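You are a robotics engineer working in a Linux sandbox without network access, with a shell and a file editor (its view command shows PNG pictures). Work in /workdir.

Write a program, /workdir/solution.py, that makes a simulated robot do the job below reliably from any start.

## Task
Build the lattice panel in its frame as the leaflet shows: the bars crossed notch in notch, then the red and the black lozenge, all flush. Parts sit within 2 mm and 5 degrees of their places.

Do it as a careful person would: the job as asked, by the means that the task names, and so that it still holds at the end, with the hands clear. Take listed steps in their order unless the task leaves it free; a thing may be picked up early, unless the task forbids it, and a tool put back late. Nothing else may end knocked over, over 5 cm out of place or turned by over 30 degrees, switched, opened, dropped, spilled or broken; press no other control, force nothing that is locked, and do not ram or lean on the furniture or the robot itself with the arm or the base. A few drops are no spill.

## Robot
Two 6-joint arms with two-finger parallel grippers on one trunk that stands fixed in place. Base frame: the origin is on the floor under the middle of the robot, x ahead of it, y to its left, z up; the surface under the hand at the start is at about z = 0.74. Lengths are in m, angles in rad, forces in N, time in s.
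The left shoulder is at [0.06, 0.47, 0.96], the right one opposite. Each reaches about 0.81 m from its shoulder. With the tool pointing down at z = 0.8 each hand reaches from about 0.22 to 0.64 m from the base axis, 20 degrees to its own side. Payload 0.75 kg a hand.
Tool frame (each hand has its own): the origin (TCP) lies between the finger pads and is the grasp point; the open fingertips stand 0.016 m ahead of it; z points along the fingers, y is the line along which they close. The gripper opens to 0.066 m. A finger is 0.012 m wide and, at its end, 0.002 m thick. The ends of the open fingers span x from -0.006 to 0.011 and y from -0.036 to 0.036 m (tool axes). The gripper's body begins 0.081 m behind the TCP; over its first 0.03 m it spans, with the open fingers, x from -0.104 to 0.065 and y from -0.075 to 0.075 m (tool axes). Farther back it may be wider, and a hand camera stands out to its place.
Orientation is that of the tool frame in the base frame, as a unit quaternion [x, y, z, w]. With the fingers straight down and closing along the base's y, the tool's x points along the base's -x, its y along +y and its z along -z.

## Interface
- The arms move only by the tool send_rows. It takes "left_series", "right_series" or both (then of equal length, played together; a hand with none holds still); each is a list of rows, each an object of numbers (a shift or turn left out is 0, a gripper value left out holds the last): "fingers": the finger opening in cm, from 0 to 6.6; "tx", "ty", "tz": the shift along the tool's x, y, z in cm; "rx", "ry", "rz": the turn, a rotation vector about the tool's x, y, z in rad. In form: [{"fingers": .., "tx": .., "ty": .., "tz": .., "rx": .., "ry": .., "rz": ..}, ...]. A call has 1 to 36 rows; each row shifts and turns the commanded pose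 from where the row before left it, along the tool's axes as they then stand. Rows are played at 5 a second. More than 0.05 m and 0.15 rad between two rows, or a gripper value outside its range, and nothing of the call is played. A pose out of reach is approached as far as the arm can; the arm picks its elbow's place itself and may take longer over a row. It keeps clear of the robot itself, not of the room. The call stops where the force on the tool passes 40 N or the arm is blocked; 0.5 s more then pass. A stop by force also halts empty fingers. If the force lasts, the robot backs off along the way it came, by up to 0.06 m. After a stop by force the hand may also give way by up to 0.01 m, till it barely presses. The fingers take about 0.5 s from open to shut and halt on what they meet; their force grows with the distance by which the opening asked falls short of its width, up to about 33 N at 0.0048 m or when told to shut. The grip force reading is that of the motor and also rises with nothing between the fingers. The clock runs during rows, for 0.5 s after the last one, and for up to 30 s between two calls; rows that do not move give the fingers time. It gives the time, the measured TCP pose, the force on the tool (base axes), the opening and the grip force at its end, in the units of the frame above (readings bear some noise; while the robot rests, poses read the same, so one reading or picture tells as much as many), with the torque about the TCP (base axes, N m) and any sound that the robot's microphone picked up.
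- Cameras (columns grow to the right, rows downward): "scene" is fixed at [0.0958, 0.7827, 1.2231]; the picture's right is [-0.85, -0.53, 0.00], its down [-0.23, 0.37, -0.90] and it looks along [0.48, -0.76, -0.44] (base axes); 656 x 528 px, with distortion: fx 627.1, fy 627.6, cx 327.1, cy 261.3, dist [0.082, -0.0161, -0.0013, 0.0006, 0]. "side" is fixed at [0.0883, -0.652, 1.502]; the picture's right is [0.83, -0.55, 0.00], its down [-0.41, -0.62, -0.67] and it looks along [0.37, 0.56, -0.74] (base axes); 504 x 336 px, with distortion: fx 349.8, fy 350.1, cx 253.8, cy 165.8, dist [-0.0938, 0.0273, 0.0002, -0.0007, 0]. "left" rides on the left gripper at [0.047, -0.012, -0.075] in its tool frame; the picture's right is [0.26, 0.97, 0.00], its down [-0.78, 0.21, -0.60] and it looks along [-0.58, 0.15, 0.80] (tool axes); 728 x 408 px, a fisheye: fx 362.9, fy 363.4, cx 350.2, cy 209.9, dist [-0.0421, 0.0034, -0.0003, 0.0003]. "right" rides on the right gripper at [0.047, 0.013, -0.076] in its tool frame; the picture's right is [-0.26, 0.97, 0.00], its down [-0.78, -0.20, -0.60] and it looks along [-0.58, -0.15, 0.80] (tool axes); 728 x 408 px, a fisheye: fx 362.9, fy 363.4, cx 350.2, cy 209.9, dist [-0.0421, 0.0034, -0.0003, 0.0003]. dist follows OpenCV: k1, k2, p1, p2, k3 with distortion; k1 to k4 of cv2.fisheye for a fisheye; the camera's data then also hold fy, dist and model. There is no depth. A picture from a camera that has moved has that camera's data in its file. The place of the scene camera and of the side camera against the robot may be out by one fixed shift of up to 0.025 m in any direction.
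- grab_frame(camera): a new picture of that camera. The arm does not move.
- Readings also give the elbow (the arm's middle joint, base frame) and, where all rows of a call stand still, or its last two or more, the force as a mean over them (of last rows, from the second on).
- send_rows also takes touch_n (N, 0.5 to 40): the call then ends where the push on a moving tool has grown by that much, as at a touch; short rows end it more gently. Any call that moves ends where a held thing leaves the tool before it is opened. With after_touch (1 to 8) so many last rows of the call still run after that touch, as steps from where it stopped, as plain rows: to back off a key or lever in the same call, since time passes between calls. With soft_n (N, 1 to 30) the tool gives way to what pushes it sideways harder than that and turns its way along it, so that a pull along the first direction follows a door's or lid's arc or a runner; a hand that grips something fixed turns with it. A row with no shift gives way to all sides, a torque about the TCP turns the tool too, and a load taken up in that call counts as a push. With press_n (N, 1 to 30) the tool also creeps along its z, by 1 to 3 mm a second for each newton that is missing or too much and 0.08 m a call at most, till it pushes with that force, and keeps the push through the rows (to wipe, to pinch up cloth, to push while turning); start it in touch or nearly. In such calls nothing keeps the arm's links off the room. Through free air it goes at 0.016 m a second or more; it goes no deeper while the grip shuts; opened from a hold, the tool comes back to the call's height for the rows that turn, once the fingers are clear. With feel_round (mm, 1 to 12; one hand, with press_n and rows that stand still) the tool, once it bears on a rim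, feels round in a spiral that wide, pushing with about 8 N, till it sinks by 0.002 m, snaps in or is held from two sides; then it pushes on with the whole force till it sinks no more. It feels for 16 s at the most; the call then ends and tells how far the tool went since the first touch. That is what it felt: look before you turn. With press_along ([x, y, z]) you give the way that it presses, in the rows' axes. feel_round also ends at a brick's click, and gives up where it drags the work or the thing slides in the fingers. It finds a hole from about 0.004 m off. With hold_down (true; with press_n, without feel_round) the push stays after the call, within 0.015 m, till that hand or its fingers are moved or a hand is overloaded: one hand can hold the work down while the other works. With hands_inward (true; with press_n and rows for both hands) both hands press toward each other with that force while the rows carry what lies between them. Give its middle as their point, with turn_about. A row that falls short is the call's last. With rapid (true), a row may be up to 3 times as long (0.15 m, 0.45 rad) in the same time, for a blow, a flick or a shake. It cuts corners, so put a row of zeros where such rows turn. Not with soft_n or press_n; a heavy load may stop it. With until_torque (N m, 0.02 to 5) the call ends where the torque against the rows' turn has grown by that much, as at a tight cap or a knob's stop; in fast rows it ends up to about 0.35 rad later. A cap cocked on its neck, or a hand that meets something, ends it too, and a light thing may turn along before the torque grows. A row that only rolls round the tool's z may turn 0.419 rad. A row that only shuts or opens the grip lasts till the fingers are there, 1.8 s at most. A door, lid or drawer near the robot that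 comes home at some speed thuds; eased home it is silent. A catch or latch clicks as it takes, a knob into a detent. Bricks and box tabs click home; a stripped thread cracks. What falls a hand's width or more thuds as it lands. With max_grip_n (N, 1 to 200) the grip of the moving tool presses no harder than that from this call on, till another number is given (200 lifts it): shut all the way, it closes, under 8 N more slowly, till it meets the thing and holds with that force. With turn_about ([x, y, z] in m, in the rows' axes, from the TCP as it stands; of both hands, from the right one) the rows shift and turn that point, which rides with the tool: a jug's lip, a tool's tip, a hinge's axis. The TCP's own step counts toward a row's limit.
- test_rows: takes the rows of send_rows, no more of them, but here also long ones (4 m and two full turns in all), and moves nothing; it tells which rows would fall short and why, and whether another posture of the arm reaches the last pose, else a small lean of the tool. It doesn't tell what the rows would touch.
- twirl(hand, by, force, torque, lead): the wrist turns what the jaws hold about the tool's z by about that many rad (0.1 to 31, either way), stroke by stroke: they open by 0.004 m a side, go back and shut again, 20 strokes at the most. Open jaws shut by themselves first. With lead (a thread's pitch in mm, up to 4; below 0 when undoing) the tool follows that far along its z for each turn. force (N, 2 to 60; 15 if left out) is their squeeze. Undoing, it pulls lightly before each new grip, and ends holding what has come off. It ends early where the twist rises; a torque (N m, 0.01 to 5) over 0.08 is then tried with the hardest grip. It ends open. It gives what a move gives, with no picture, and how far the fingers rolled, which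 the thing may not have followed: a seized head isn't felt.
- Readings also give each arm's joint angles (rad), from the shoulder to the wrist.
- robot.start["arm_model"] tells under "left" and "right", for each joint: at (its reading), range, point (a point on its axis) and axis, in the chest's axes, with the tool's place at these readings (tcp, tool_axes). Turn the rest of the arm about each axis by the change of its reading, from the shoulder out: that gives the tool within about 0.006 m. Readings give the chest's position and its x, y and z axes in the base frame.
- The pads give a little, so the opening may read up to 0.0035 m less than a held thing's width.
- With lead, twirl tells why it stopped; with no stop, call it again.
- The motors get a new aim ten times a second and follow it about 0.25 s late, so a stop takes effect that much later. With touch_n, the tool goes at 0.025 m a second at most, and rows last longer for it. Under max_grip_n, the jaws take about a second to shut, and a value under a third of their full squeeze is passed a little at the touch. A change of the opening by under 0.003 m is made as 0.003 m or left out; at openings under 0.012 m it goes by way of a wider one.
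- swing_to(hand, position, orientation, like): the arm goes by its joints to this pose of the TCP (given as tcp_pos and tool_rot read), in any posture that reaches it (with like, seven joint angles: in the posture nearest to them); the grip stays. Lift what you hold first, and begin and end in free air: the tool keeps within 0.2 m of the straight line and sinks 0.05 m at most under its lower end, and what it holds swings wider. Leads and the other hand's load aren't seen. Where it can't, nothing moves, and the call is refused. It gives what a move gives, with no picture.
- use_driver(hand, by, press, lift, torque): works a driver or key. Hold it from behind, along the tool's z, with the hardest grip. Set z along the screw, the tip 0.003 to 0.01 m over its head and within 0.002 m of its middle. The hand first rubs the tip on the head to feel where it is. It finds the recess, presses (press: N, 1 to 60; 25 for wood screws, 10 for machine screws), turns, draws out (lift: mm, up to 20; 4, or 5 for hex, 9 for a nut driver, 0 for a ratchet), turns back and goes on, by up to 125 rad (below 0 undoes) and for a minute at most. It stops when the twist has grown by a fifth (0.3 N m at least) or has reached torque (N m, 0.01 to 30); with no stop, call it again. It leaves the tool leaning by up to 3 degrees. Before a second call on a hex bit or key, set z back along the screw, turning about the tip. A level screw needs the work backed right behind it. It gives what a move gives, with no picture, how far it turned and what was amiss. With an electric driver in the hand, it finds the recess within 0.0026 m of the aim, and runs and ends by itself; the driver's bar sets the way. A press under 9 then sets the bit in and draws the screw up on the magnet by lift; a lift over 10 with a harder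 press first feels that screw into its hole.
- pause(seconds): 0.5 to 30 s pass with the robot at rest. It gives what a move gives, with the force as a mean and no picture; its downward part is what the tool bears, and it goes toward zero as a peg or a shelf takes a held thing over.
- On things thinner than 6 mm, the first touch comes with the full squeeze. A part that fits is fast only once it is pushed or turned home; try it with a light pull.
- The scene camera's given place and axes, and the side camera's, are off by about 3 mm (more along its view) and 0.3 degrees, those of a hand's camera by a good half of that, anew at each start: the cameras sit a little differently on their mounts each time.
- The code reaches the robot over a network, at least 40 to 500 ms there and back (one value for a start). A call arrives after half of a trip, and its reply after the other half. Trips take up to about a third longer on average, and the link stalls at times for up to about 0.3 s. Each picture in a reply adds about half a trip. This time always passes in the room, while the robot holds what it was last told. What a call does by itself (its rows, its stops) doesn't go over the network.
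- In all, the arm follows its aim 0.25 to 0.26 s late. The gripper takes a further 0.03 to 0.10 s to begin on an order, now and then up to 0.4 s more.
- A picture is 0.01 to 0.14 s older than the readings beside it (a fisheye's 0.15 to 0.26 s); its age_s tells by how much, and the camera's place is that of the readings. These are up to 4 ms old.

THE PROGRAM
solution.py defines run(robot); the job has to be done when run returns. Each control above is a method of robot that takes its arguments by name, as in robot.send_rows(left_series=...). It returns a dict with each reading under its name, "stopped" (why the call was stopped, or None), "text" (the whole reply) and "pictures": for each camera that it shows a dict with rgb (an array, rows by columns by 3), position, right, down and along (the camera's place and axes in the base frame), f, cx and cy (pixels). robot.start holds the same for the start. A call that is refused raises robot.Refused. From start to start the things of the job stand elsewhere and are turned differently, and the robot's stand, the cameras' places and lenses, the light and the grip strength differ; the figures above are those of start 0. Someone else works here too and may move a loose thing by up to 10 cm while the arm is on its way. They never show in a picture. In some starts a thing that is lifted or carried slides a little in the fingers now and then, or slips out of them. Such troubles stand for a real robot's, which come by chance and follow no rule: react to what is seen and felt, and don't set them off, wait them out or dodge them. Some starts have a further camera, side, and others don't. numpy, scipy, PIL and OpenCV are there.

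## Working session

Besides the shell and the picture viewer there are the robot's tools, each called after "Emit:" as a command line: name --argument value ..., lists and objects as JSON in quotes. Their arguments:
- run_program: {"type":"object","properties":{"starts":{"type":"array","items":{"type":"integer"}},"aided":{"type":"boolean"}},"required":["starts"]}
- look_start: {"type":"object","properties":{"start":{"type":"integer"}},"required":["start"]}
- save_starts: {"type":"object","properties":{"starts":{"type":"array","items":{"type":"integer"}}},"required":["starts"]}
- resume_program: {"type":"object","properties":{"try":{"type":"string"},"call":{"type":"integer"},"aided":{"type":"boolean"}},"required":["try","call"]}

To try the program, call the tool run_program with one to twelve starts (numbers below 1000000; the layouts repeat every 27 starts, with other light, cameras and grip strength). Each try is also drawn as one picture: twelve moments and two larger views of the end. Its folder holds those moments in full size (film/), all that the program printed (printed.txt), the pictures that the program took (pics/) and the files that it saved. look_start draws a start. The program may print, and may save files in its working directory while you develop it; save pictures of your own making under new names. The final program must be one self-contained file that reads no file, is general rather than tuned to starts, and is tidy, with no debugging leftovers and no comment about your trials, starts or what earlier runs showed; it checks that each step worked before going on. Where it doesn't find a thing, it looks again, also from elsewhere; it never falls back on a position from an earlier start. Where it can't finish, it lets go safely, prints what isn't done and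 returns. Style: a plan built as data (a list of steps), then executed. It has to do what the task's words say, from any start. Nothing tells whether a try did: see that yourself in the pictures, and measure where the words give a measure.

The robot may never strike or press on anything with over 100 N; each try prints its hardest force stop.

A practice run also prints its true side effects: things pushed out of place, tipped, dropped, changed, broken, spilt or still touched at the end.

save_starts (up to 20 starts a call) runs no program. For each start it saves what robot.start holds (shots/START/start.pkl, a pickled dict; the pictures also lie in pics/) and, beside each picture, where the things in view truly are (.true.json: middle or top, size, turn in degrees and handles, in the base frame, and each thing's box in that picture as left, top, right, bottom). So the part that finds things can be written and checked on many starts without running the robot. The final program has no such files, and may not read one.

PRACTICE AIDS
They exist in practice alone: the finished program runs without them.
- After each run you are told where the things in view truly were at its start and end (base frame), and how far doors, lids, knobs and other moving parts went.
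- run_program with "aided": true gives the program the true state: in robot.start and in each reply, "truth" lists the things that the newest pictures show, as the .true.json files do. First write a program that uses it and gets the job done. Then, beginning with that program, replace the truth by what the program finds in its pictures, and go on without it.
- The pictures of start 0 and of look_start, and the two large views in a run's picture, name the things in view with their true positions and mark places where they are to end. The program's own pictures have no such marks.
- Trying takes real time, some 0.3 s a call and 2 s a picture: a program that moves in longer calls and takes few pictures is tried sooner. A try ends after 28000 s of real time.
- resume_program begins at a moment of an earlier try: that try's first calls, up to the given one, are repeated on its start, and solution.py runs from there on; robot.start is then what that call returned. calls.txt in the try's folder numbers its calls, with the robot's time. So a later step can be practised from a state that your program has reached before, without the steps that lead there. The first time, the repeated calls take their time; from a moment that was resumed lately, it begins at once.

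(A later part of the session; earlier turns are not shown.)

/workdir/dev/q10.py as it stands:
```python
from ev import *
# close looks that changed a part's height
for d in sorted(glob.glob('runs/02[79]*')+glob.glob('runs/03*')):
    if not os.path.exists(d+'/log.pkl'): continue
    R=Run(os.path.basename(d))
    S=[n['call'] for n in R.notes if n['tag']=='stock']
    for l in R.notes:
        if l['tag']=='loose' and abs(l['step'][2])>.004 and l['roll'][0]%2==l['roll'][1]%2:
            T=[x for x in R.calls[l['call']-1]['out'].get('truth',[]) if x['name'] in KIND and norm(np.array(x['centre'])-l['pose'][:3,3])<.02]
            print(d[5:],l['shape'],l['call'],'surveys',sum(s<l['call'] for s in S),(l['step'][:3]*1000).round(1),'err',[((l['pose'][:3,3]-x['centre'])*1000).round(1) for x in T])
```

Emit:
run_program --starts '[1025,296,299,158,160,277,278,279,280,281,282,283]' --aided true

```text
start 1025: the program ran to its end; ended at 888 s after 503 calls; force stops 0; side effects: none; picture: runs/036_start1025/film.png
truly, at the start (base frame, m): lattice frame middle [0.545, -0.043, 0.752], turned -88.0 degrees; notched lattice bar middle [0.614, 0.335, 0.756], turned -1.0 degrees; notched lattice bar middle [0.614, 0.301, 0.756], turned -1.0 degrees; notched lattice bar middle [0.613, 0.267, 0.756], turned -1.0 degrees; notched lattice bar middle [0.649, 0.439, 0.75], turned 3.0 degrees; notched lattice bar middle [0.612, 0.199, 0.756], turned -1.0 degrees; notched lattice bar middle [0.611, 0.165, 0.756], turned -1.0 degrees; red lacquered slat middle [0.518, -0.553, 0.749], turned -18.0 degrees; red lacquered slat middle [0.422, -0.225, 0.749], turned 27.0 degrees; red lacquered slat middle [0.733, -0.285, 0.749], turned 69.0 degrees; red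 lacquered slat middle [0.41, -0.436, 0.749], turned -50.0 degrees; black lacquered slat middle [0.508, -0.265, 0.755], turned 0.0 degrees; black lacquered slat middle [0.51, -0.502, 0.749], turned -24.0 degrees; black lacquered slat middle [0.388, -0.334, 0.749], turned -103.0 degrees; black lacquered slat middle [0.508, -0.435, 0.755], turned 0.0 degrees; black lacquered slat middle [0.781, -0.397, 0.749], turned 40.0 degrees
truly, at the end (base frame, m): 
The panel is built.
real 2308 cpu 63 calls 503

start 296: the program ran to its end; ended at 868 s after 484 calls; force stops 0; side effects: none; picture: runs/036_start296/film.png
truly, at the start (base frame, m): lattice frame middle [0.545, -0.043, 0.752], turned -88.0 degrees; notched lattice bar middle [0.614, 0.335, 0.756], turned -1.0 degrees; notched lattice bar middle [0.614, 0.301, 0.756], turned -1.0 degrees; notched lattice bar middle [0.613, 0.267, 0.756], turned -1.0 degrees; notched lattice bar middle [0.649, 0.439, 0.75], turned 3.0 degrees; notched lattice bar middle [0.612, 0.199, 0.756], turned -1.0 degrees; notched lattice bar middle [0.611, 0.165, 0.756], turned -1.0 degrees; red lacquered slat middle [0.518, -0.552, 0.749], turned -18.0 degrees; red lacquered slat middle [0.422, -0.225, 0.749], turned 27.0 degrees; red lacquered slat middle [0.734, -0.284, 0.749], turned 69.0 degrees; red lacquered slat middle [0.41, -0.436, 0.749], turned -50.0 degrees; black lacquered slat middle [0.508, -0.265, 0.755], turned 0.0 degrees; black lacquered slat middle [0.51, -0.502, 0.749], turned -24.0 degrees; black lacquered slat middle [0.388, -0.334, 0.749], turned -103.0 degrees; black lacquered slat middle [0.508, -0.435, 0.755], turned 0.0 degrees; black lacquered slat middle [0.781, -0.396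, 0.749], turned 40.0 degrees
truly, at the end (base frame, m): lattice frame middle [0.527, -0.048, 0.752], turned -88.0 degrees; notched lattice bar middle [0.526, -0.048, 0.754], turned 2.0 degrees; notched lattice bar middle [0.525, 0.01, 0.754], turned 2.0 degrees; notched lattice bar middle [0.528, -0.106, 0.754], turned 2.0 degrees; notched lattice bar middle [0.584, -0.046, 0.754], turned -88.0 degrees; notched lattice bar middle [0.527, -0.048, 0.754], turned -88.0 degrees; notched lattice bar middle [0.469, -0.05, 0.754], turned -88.0 degrees; red lacquered slat middle [0.499, -0.078, 0.753], turned -43.0 degrees; red lacquered slat middle [0.555, -0.018, 0.753], turned 137.0 degrees; red lacquered slat middle [0.496, -0.02, 0.753], turned 47.0 degrees; red lacquered slat middle [0.556, -0.076, 0.753], turned 47.0 degrees; black lacquered slat middle [0.44, -0.08, 0.753], turned -43.0 degrees; black lacquered slat middle [0.613, -0.016, 0.753], turned 137.0 degrees; black lacquered slat middle [0.553, 0.039, 0.753], turned -43.0 degrees; black lacquered slat middle [0.5, -0.136, 0.753], turned -43.0 degrees; black lacquered slat middle [0.439, -0.022, 0.753], turned 47.0 degrees
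The panel is built.
real 2159 cpu 61 calls 484

start 299: the program ran to its end; ended at 868 s after 468 calls; force stops 0; side effects: none; picture: runs/036_start299/film.png
truly, at the start (base frame, m): lattice frame middle [0.526, -0.038, 0.752], turned -87.0 degrees; notched lattice bar middle [0.46, 0.315, 0.756], turned 0.0 degrees; notched lattice bar middle [0.46, 0.281, 0.756], turned 0.0 degrees; notched lattice bar middle [0.46, 0.247, 0.756], turned 0.0 degrees; notched lattice bar middle [0.535, 0.436, 0.75], turned -39.0 degrees; notched lattice bar middle [0.46, 0.179, 0.756], turned 0.0 degrees; notched lattice bar middle [0.46, 0.145, 0.756], turned 0.0 degrees; red lacquered slat middle [0.313, -0.514, 0.749], turned -23.0 degrees; red lacquered slat middle [0.585, -0.203, 0.749], turned -3.0 degrees; red lacquered slat middle [0.512, -0.333, 0.755], turned 0.0 degrees; red lacquered slat middle [0.337, -0.185, 0.749], turned -154.0 degrees; black lacquered slat middle [0.408, -0.265, 0.755], turned 0.0 degrees; black lacquered slat middle [0.293, -0.417, 0.749], turned 132.0 degrees; black lacquered slat middle [0.425, -0.534, 0.749], turned 117.0 degrees; black lacquered slat middle [0.689, -0.351, 0.749], turned 144.0 degrees; black lacquered slat middle [0.626, -0.282, 0.749], turned -144.0 degrees
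truly, at the end (base frame, m): 
The panel is built.
real 2110 cpu 59 calls 468

start 158: the program ran to its end; ended at 810 s after 455 calls; force stops 0; side effects: none; picture: runs/036_start158/film.png
truly, at the start (base frame, m): lattice frame middle [0.494, -0.064, 0.752], turned 92.0 degrees; notched lattice bar middle [0.478, 0.299, 0.756], turned -10.0 degrees; notched lattice bar middle [0.472, 0.266, 0.756], turned -10.0 degrees; notched lattice bar middle [0.467, 0.232, 0.756], turned -10.0 degrees; notched lattice bar middle [0.461, 0.199, 0.756], turned -10.0 degrees; notched lattice bar middle [0.455, 0.165, 0.756], turned -10.0 degrees; notched lattice bar middle [0.528, 0.451, 0.75], turned -9.0 degrees; red lacquered slat middle [0.408, -0.299, 0.755], turned 0.0 degrees; red lacquered slat middle [0.408, -0.401, 0.755], turned 0.0 degrees; red lacquered slat middle [0.568, -0.23, 0.749], turned 172.0 degrees; red lacquered slat middle [0.682, -0.501, 0.749], turned -149.0 degrees; black lacquered slat middle [0.633, -0.447, 0.749], turned -168.0 degrees; black lacquered slat middle [0.3, -0.33, 0.749], turned -53.0 degrees; black lacquered slat middle [0.351, -0.529, 0.749], turned -179.0 degrees; black lacquered slat middle [0.522, -0.501, 0.749], turned -23.0 degrees; black lacquered slat middle [0.705, -0.395, 0.749], turned 15.0 degrees
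truly, at the end (base frame, m): lattice frame middle [0.483, -0.064, 0.752], turned 90.0 degrees; notched lattice bar middle [0.482, -0.122, 0.754], turned 0.0 degrees; notched lattice bar middle [0.483, -0.005, 0.754], turned 0.0 degrees; notched lattice bar middle [0.483, -0.064, 0.754], turned 0.0 degrees; notched lattice bar middle [0.482, -0.064, 0.754], turned -90.0 degrees; notched lattice bar middle [0.54, -0.064, 0.754], turned -90.0 degrees; notched lattice bar middle [0.425, -0.063, 0.754], turned -90.0 degrees; red lacquered slat middle [0.512, -0.093, 0.753], turned 45.0 degrees; red lacquered slat middle [0.512, -0.035, 0.753], turned -45.0 degrees; red lacquered slat middle [0.454, -0.034, 0.753], turned -135.0 degrees; red lacquered slat middle [0.453, -0.093, 0.753], turned 134.0 degrees; black lacquered slat middle [0.57, -0.035, 0.753], turned 135.0 degrees; black lacquered slat middle [0.57, -0.092, 0.753], turned 45.0 degrees; black lacquered slat middle [0.396, -0.092, 0.753], turned 135.0 degrees; black lacquered slat middle [0.453, -0.151, 0.753], turned -45.0 degrees; black lacquered slat middle [0.396, -0.034, 0.753], turned -135.0 degrees
The panel is built.
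real 2012 cpu 56 calls 455

start 160: the program ran to its end; ended at 968 s after 508 calls; force stops 0; side effects: none; picture: runs/036_start160/film.png
truly, at the start (base frame, m): lattice frame middle [0.483, 0.106, 0.752], turned -92.0 degrees; notched lattice bar middle [0.538, 0.491, 0.756], turned -28.0 degrees; notched lattice bar middle [0.522, 0.461, 0.756], turned -28.0 degrees; notched lattice bar middle [0.506, 0.43, 0.756], turned -28.0 degrees; notched lattice bar middle [0.491, 0.4, 0.756], turned -28.0 degrees; notched lattice bar middle [0.475, 0.37, 0.756], turned -28.0 degrees; notched lattice bar middle [0.459, 0.34, 0.756], turned -28.0 degrees; red lacquered slat middle [0.627, -0.085, 0.749], turned -168.0 degrees; red lacquered slat middle [0.408, -0.251, 0.755], turned 0.0 degrees; red lacquered slat middle [0.393, -0.404, 0.749], turned -173.0 degrees; red lacquered slat middle [0.512, -0.285, 0.755], turned 0.0 degrees; black lacquered slat middle [0.408, -0.115, 0.755], turned 0.0 degrees; black lacquered slat middle [0.393, -0.072, 0.749], turned -158.0 degrees; black lacquered slat middle [0.29, 0.038, 0.749], turned -77.0 degrees; black lacquered slat middle [0.597, -0.346, 0.749], turned -99.0 degrees; black lacquered slat middle [0.3, -0.161, 0.749], turned -35.0 degrees
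truly, at the end (base frame, m): lattice frame middle [0.466, 0.099, 0.752], turned -92.0 degrees; notched lattice bar middle [0.465, 0.041, 0.754], turned -2.0 degrees; notched lattice bar middle [0.469, 0.157, 0.754], turned -2.0 degrees; notched lattice bar middle [0.467, 0.099, 0.754], turned -2.0 degrees; notched lattice bar middle [0.409, 0.101, 0.754], turned -92.0 degrees; notched lattice bar middle [0.467, 0.099, 0.754], turned -92.0 degrees; notched lattice bar middle [0.525, 0.097, 0.754], turned -92.0 degrees; red lacquered slat middle [0.439, 0.129, 0.753], turned -136.0 degrees; red lacquered slat middle [0.495, 0.069, 0.753], turned 43.0 degrees; red lacquered slat middle [0.497, 0.126, 0.753], turned -47.0 degrees; red lacquered slat middle [0.436, 0.07, 0.753], turned 133.0 degrees; black lacquered slat middle [0.441, 0.187, 0.753], turned -137.0 degrees; black lacquered slat middle [0.381, 0.131, 0.753], turned 44.0 degrees; black lacquered slat middle [0.555, 0.125, 0.753], turned -47.0 degrees; black lacquered slat middle [0.378, 0.073, 0.753], turned 133.0 degrees; black lacquered slat middle [0.435, 0.012, 0.753], turned -47.0 degrees
The panel is built.
real 2346 cpu 65 calls 508

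start 277: the program ran to its end; ended at 830 s after 463 calls; force stops 0; side effects: none; picture: runs/036_start277/film.png
truly, at the start (base frame, m): lattice frame middle [0.487, 0.007, 0.752], turned -90.0 degrees; notched lattice bar middle [0.415, 0.366, 0.756], turned -10.0 degrees; notched lattice bar middle [0.409, 0.332, 0.756], turned -10.0 degrees; notched lattice bar middle [0.404, 0.299, 0.756], turned -10.0 degrees; notched lattice bar middle [0.398, 0.265, 0.756], turned -10.0 degrees; notched lattice bar middle [0.392, 0.232, 0.756], turned -10.0 degrees; notched lattice bar middle [0.387, 0.198, 0.756], turned -10.0 degrees; red lacquered slat middle [0.301, -0.354, 0.749], turned 106.0 degrees; red lacquered slat middle [0.656, -0.175, 0.749], turned -89.0 degrees; red lacquered slat middle [0.512, -0.283, 0.755], turned 0.0 degrees; red lacquered slat middle [0.512, -0.385, 0.755], turned 0.0 degrees; black lacquered slat middle [0.473, -0.485, 0.749], turned 127.0 degrees; black lacquered slat middle [0.291, -0.136, 0.749], turned -60.0 degrees; black lacquered slat middle [0.303, -0.251, 0.749], turned 25.0 degrees; black lacquered slat middle [0.377, -0.455, 0.749], turned 140.0 degrees; black lacquered slat middle [0.617, -0.4, 0.749], turned -44.0 degrees
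truly, at the end (base frame, m): 
The panel is built.
real 2114 cpu 61 calls 463

start 278: the program ran to its end; ended at 920 s after 464 calls; force stops 0; side effects: none; picture: runs/036_start278/film.png
truly, at the start (base frame, m): lattice frame middle [0.534, 0.041, 0.752], turned -92.0 degrees; notched lattice bar middle [0.434, 0.41, 0.756], turned 4.0 degrees; notched lattice bar middle [0.437, 0.376, 0.756], turned 4.0 degrees; notched lattice bar middle [0.439, 0.342, 0.756], turned 4.0 degrees; notched lattice bar middle [0.411, 0.525, 0.75], turned 172.0 degrees; notched lattice bar middle [0.336, 0.067, 0.75], turned 74.0 degrees; notched lattice bar middle [0.445, 0.24, 0.756], turned 4.0 degrees; red lacquered slat middle [0.655, -0.272, 0.749], turned -106.0 degrees; red lacquered slat middle [0.408, -0.301, 0.755], turned 0.0 degrees; red lacquered slat middle [0.592, -0.386, 0.749], turned -173.0 degrees; red lacquered slat middle [0.512, -0.335, 0.755], turned 0.0 degrees; black lacquered slat middle [0.316, -0.291, 0.749], turned -51.0 degrees; black lacquered slat middle [0.408, -0.233, 0.755], turned 0.0 degrees; black lacquered slat middle [0.457, -0.474, 0.749], turned -151.0 degrees; black lacquered slat middle [0.311, -0.43, 0.749], turned 128.0 degrees; black lacquered slat middle [0.614, -0.202, 0.749], turned -153.0 degrees
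truly, at the end (base frame, m): 
The panel is built.
real 2210 cpu 60 calls 464

start 279: the program ran to its end; ended at 1172 s after 612 calls; force stops 0; side effects: none; picture: runs/036_start279/film.png
truly, at the start (base frame, m): lattice frame middle [0.5, 0.14, 0.752], turned -80.0 degrees; notched lattice bar middle [0.512, 0.543, 0.756], turned -13.0 degrees; notched lattice bar middle [0.504, 0.51, 0.756], turned -13.0 degrees; notched lattice bar middle [0.497, 0.477, 0.756], turned -13.0 degrees; notched lattice bar middle [0.489, 0.444, 0.756], turned -13.0 degrees; notched lattice bar middle [0.482, 0.411, 0.756], turned -13.0 degrees; notched lattice bar middle [0.474, 0.378, 0.756], turned -13.0 degrees; red lacquered slat middle [0.592, -0.11, 0.749], turned -45.0 degrees; red lacquered slat middle [0.311, -0.186, 0.749], turned -58.0 degrees; red lacquered slat middle [0.512, -0.133, 0.755], turned 0.0 degrees; red lacquered slat middle [0.675, -0.209, 0.749], turned 32.0 degrees; black lacquered slat middle [0.408, -0.065, 0.755], turned 0.0 degrees; black lacquered slat middle [0.385, -0.318, 0.749], turned 10.0 degrees; black lacquered slat middle [0.582, -0.213, 0.749], turned -114.0 degrees; black lacquered slat middle [0.454, -0.329, 0.749], turned -91.0 degrees; black lacquered slat middle [0.352, -0.274, 0.749], turned 178.0 degrees
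truly, at the end (base frame, m): 
bring the frame within reach: the frame is not where it was
The panel is built.
real 2804 cpu 82 calls 612

start 280: the program ran to its end; ended at 1162 s after 521 calls; force stops 0; side effects: none; picture: runs/036_start280/film.png
truly, at the start (base frame, m): lattice frame middle [0.465, 0.107, 0.752], turned 95.0 degrees; notched lattice bar middle [0.465, 0.506, 0.756], turned 18.0 degrees; notched lattice bar middle [0.476, 0.474, 0.756], turned 18.0 degrees; notched lattice bar middle [0.486, 0.441, 0.756], turned 18.0 degrees; notched lattice bar middle [0.497, 0.409, 0.756], turned 18.0 degrees; notched lattice bar middle [0.508, 0.377, 0.756], turned 18.0 degrees; notched lattice bar middle [0.518, 0.344, 0.756], turned 18.0 degrees; red lacquered slat middle [0.468, -0.064, 0.749], turned 169.0 degrees; red lacquered slat middle [0.306, -0.199, 0.749], turned 55.0 degrees; red lacquered slat middle [0.512, -0.183, 0.755], turned 0.0 degrees; red lacquered slat middle [0.669, -0.204, 0.749], turned -143.0 degrees; black lacquered slat middle [0.408, -0.115, 0.755], turned 0.0 degrees; black lacquered slat middle [0.408, -0.183, 0.755], turned 0.0 degrees; black lacquered slat middle [0.352, -0.063, 0.749], turned -9.0 degrees; black lacquered slat middle [0.379, -0.354, 0.749], turned 165.0 degrees; black lacquered slat middle [0.579, -0.09, 0.749], turned 157.0 degrees
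truly, at the end (base frame, m): 
The panel is built.
real 2661 cpu 63 calls 521

start 281: the program ran to its end; ended at 888 s after 468 calls; force stops 0; side effects: none; picture: runs/036_start281/film.png
truly, at the start (base frame, m): 
truly, at the end (base frame, m): 
The panel is built.
real 2226 cpu 58 calls 468

start 282: the program ran to its end; ended at 937 s after 488 calls; force stops 0; side effects: none; picture: runs/036_start282/film.png
truly, at the start (base frame, m): lattice frame middle [0.517, 0.066, 0.752], turned -90.0 degrees; notched lattice bar middle [0.488, 0.417, 0.756], turned -4.0 degrees; notched lattice bar middle [0.485, 0.383, 0.756], turned -4.0 degrees; notched lattice bar middle [0.483, 0.35, 0.756], turned -4.0 degrees; notched lattice bar middle [0.48, 0.316, 0.756], turned -4.0 degrees; notched lattice bar middle [0.478, 0.282, 0.756], turned -4.0 degrees; notched lattice bar middle [0.543, 0.513, 0.75], turned 175.0 degrees; red lacquered slat middle [0.626, -0.118, 0.749], turned 178.0 degrees; red lacquered slat middle [0.366, -0.365, 0.749], turned -6.0 degrees; red lacquered slat middle [0.496, -0.474, 0.749], turned -58.0 degrees; red lacquered slat middle [0.512, -0.335, 0.755], turned 0.0 degrees; black lacquered slat middle [0.424, -0.426, 0.749], turned -125.0 degrees; black lacquered slat middle [0.738, -0.313, 0.749], turned -31.0 degrees; black lacquered slat middle [0.595, -0.263, 0.749], turned -94.0 degrees; black lacquered slat middle [0.408, -0.335, 0.755], turned 0.0 degrees; black lacquered slat middle [0.3, -0.059, 0.749], turned -104.0 degrees
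truly, at the end (base frame, m): 
The panel is built.
real 2238 cpu 64 calls 488

start 283: the program ran to its end; ended at 816 s after 473 calls; force stops 0; side effects: none; picture: runs/036_start283/film.png
truly, at the start (base frame, m): 
truly, at the end (base frame, m): 
fit upper bar 3: no such part is in sight and within reach
The panel is built.
real 2021 cpu 66 calls 473
```

```bash
cd /workdir; ./r dev/ev.py '036*'; ./r dev/h1.py '036*' 2>&1 | cut -c1-300; ./r dev/q10.py '036*' 2>&1 | tail -20
```

```text
036_start1025 15 seen; oldest 497 of 503 max xy 1.4 z -0.0 yaw 1 tilt 0 frame moved 18 mm -0 deg missing [14, 15, 16]
036_start158 15 seen; oldest 455 of 455 max xy 1.0 z -0.0 yaw 1 tilt 0 frame moved 11 mm -2 deg missing [11, 15, 16]
036_start160 15 seen; oldest 508 of 508 max xy 1.5 z -0.0 yaw 1 tilt 0 frame moved 18 mm -0 deg missing [11, 14, 15]
036_start277 15 seen; oldest 457 of 463 max xy 1.4 z -0.0 yaw 1 tilt 0 frame moved 12 mm 0 deg missing [10, 14, 16]
036_start278 15 seen; oldest 458 of 464 max xy 1.4 z -0.0 yaw 0 tilt 0 frame moved 22 mm 4 deg missing [10, 15, 16]
036_start279 15 seen; oldest 606 of 612 max xy 1.2 z -0.0 yaw 1 tilt 0 frame moved 62 mm -1 deg missing [10, 13, 14]
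036_start280 15 seen; oldest 515 of 521 max xy 1.2 z -0.0 yaw 1 tilt 0 frame moved 19 mm -1 deg missing [11, 13, 14]
036_start281 15 seen; oldest 461 of 468 max xy 0.9 z -0.0 yaw 0 tilt 0 frame moved 2 mm 0 deg missing [12, 15, 17]
036_start282 15 seen; oldest 482 of 488 max xy 2.3 z -0.0 yaw 1 tilt 0 frame moved 27 mm 2 deg missing [10, 12, 16]
036_start283 15 seen; oldest 467 of 473 max xy 1.4 z 0.5 yaw 1 tilt 1 frame moved 3 mm -0 deg missing [14, 15, 16]
036_start296 15 seen; oldest 484 of 484 max xy 1.1 z -0.0 yaw 0 tilt 0 frame moved 19 mm -0 deg missing [14, 15, 16]
036_start299 15 seen; oldest 462 of 468 max xy 1.0 z -0.0 yaw 1 tilt 0 frame moved 17 mm -3 deg missing [10, 12, 15]
036_start1025 DRAG 
  56: Pl12/25 87 h98 I0 h88 24 18 24 17 10 s3 3 s-1 [67 -0.1 -0.0] 
  97: Pl12/15 89 h100 I2 h100 27 16 9 s9 s6 1 [76 -0.1 0.0] 
  353: Pr-1/0 73 h100 I12 h100 24 15 7 2 s2 s2 [79 -0.4 -0.7] 
  430: Pr-4/35 71 h88(-3,-1|5) I16 h65 23 19 24 17 24 13 5 0 [82 -0.0 0.3] 
036_start158 DRAG 
  55: Pl12/25 86 h98 I0 h85 24 18 21 16 10 s0 -0 [59 0.3 -0.1] 
  260: Pr-1/10 51 h87 Drail h100 Pl-1/20 72 h89 I10 h92 24 13 9 s-0 -1 [80 -0.2 -0.2] 
036_start160 Pl1/0 47 h100 D h100 DRAG 
  125: Pl12/15 87 h99 I3 h83 25 13 13 s12 s4 -1 [64 0.2 0.6] 
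  421: Pr-1/10 76 h71 I15 h75 26 12 6 2 s2 s2 [73 0.1 0.0] 
  442: Pr-1/0 72 h93 D h97(1,-8|0) Pl1/15 42 h91 I16 h83 25 14 6 0 [78 0.0 -0.0] 
036_start277 DRAG 
  111: Pl-23/25 67 h80 I3 h74 24 16 8 2 s-1 [63 0.0 0.2] 
  202: Pr-1/0 75 h100 I7 h100 26 15 7 3 s-1 [79 -0.7 -1.2] 
  222: Pr1/10 77 h5 I8 h16 27 15 10 s7 3 s1 [81 0.2 -0.3] 
  242: Pr-1/24 76 h94 I9 h81 25 13 4 2 s2 s1 [76 -0.3 0.8] 
  262: Pr-1/0 72 h95 D h80 Pl1/20 57 h97 I10 h89 26 12 7 3 s-1 [76 0.7 -0.6] 
  297: Pr1/5 76 h100 D h81 Pl1/0 70 h94 I11 h83 23 16 6 2 s-1 [72 -0.1 -0.5] 
  333: Pr1/0 78 h100(1,0|5) I12 h91 26 13 5 1 s0 [81 0.0 -0.3] 
  426: Pr-6/20 36 h21 I17 h28 24 17 26 17 8 s7 2 s-1 [74 -0.3 1.0] DRAG
036_start278 Pr-12/10 83 h97(-0,-4|3) D h100 DRAG 
  71: Pl-12/10 87 h99 I0 h88 26 15 10 s7 0 [62 -0.3 -0.2] 
  108: Pr-12/5 89 h100 I2 h100 25 18 26 13 8 7 s-1 [64 -0.2 -0.2] 
  167: Pl12/10 89 h93 I5 h88 24 14 6 3 s3 s3 [69 0.1 -0.3] 
  281: Pl1/25 63 h53 I10 h81(-1,-0|-6) 24 13 7 -1 [71 0.5 0.3] 
036_start279 DRAG !!46 the frame is not where it was!! 
  125: Pl12/0 88 h98 I2 h89 25 13 11 s11 s11 I2 h93(0,-1|6) 26 14 6 1 [66 0.1 -0.1] 
  509: Pr-1/30 74 h80 I15 h86 25 20 23 19 25 16 10 s6 5 s4 s-0 [80 -0.1 0.4] 
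  574: Pr4/5 63 h97 D h97 Pl1/0 61 h97(0,0|5) I17 h97 24 12 5 1 [79 0.4 0.2]
036_start280 DRAG 
  56: Pl-12/0 90 h100 I0 h96 26 18 25 15 8 s8 s8 8 s8 s7 I0 h75 26 15 8 7 s7 s6 I0 h96 24 14 7 -0 [67 -0.1 -0.1] 
  99: Pl-12/0 89 h100 I1 h96 26 14 7 7 s4 s-2 [66 0.1 -0.0] 
036_start281 
  43: Pl-12/15 89 h100 I0 h95 25 16 4 2 s-1 [65 -0.3 -0.4] 
  446: Pr-1/33 72 h93(-4,2|6) I17 h91 25 13 5 0 [81 -0.1 -0.3]
036_start282 Pr-1/0 73 h100 D h100 DRAG 
  144: Pl17/0 91 h100(1,-10|11) I4 h90 25 14 6 1 [66 0.3 0.4] 
  439: Pr6/35 78 h100(13,2|0) D h81 Pr-1/10 60 h97 I17 h100 24 12 5 1 [73 0.5 -0.3] DRAG
036_start283 
  43: Pl12/10 90 h96 I0 h91 25 14 6 2 s-1 [68 -0.5 -0.4] 
  82: Pl12/0 91 h98 I2 h91 24 15 5 2 s-1 [74 0.0 -0.1] 
  101: Pl-12/25 77R! Pl-12/25 92 h100 I3 h86 26 13 7 -0 [66 0.0 0.1] 
  139: !!139 no such part is in sight and within reach!! 
  413: Pr-1/0 77 h100 I15 h100 26 14 5 1 s0 [80 -0.5 -0.5] 
036_start296 DRAG 
  74: Pl-12/10 89 h100 I1 h100 24 14 6 3 s-1 [64 -0.2 -0.1] 
  228: Pr1/10 74 h95 I8 h89 24 18 22 18 23 12 6 2 s0 [77 0.3 0.6] 
036_start299 Pr-1/0 82 h89 D h81 DRAG 
  70: Pl-12/20 87 h100 I0 h95 24 13 10 s1 -1 [64 -0.0 0.1] 
  91: Pl12/10 88 h100 I1 h97 26 13 9 s3 -0 [71 0.2 0.1] 
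  110: Pl-12/0 92 h100(0,-4|7) I2 h82 25 14 5 -1 [76 0.0 -0.0] 
029_start158 bar 82 surveys 1 [ 5.2  1.  -5.1] err [array([ 1.7, -0.5, -5.4])]
029_start158 bar 203 surveys 1 [ 1.3 -0.4 -6.1] err [array([-1.9, -0.7, -6.1])]
030_start169 bar 78 surveys 1 [ 3.8  3.8 -5.7] err [array([ 3.1, -1.3, -5.8])]
030_start169 bar 80 surveys 1 [-2.5 -0.5  5.7] err [array([ 0.6, -1.9, -0.1])]
030_start169 bar 98 surveys 1 [ 5.3  3.3 -5.4] err [array([ 4.3, -2.7, -5.6])]
030_start169 bar 100 surveys 1 [-4.2  0.7  5.5] err [array([ 0.2, -2. , -0.1])]
030_start169 bar 160 surveys 2 [ 6.7  3.1 -5.7] err [array([ 6.2,  0.1, -5.8])]
030_start169 bar 162 surveys 2 [ 2.3  2.7 -6.8] err [array([ 1.7, -2.9, -6. ])]
030_start169 bar 259 surveys 3 [ 2.   2.7 -6.8] err [array([ 2.3, -2.5, -6.1])]
030_start169 bar 341 surveys 4 [ 1.8  0.6 -6.1] err [array([ 2.6, -2.8, -6.1])]
031_start215 bar 354 surveys 3 [ 5.3 -0.5 -6.1] err [array([ 5.6,  1.6, -5.9])]
031_start215 bar 373 surveys 3 [ 4.9  1.8 -6.1] err [array([ 6.3,  1.8, -6.1])]
031_start223 bar 196 surveys 2 [ 3.3  1.2 -6.1] err [array([ 2.5, -2.9, -6.1])]
031_start223 bar 279 surveys 3 [ 2.2  1.9 -6.4] err [array([ 2.3, -3.4, -6. ])]
031_start226 bar 208 surveys 2 [-0.8  0.1 -5.9] err [array([10.2, -8.5, -6. ])]
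031_start226 bar 226 surveys 2 [-0.8  0.3 -6. ] err [array([ 8.9, -8.5, -6.1])]
035_start1025 bar 209 surveys 2 [ 3.2 -0.7 -6.4] err [array([ 5. ,  1.4, -6.2])]
035_start1025 bar 254 surveys 2 [ 3.2 -1.5 -6.1] err [array([ 4.4,  1.9, -6.1])]
035_start269 bar 213 surveys 2 [ 4.7 -1.4 -6.2] err [array([ 6.9,  2.1, -6.1])]
035_start269 bar 276 surveys 2 [ 3.3 -0.9 -6.2] err [array([ 5.5,  1.3, -6.2])]
```

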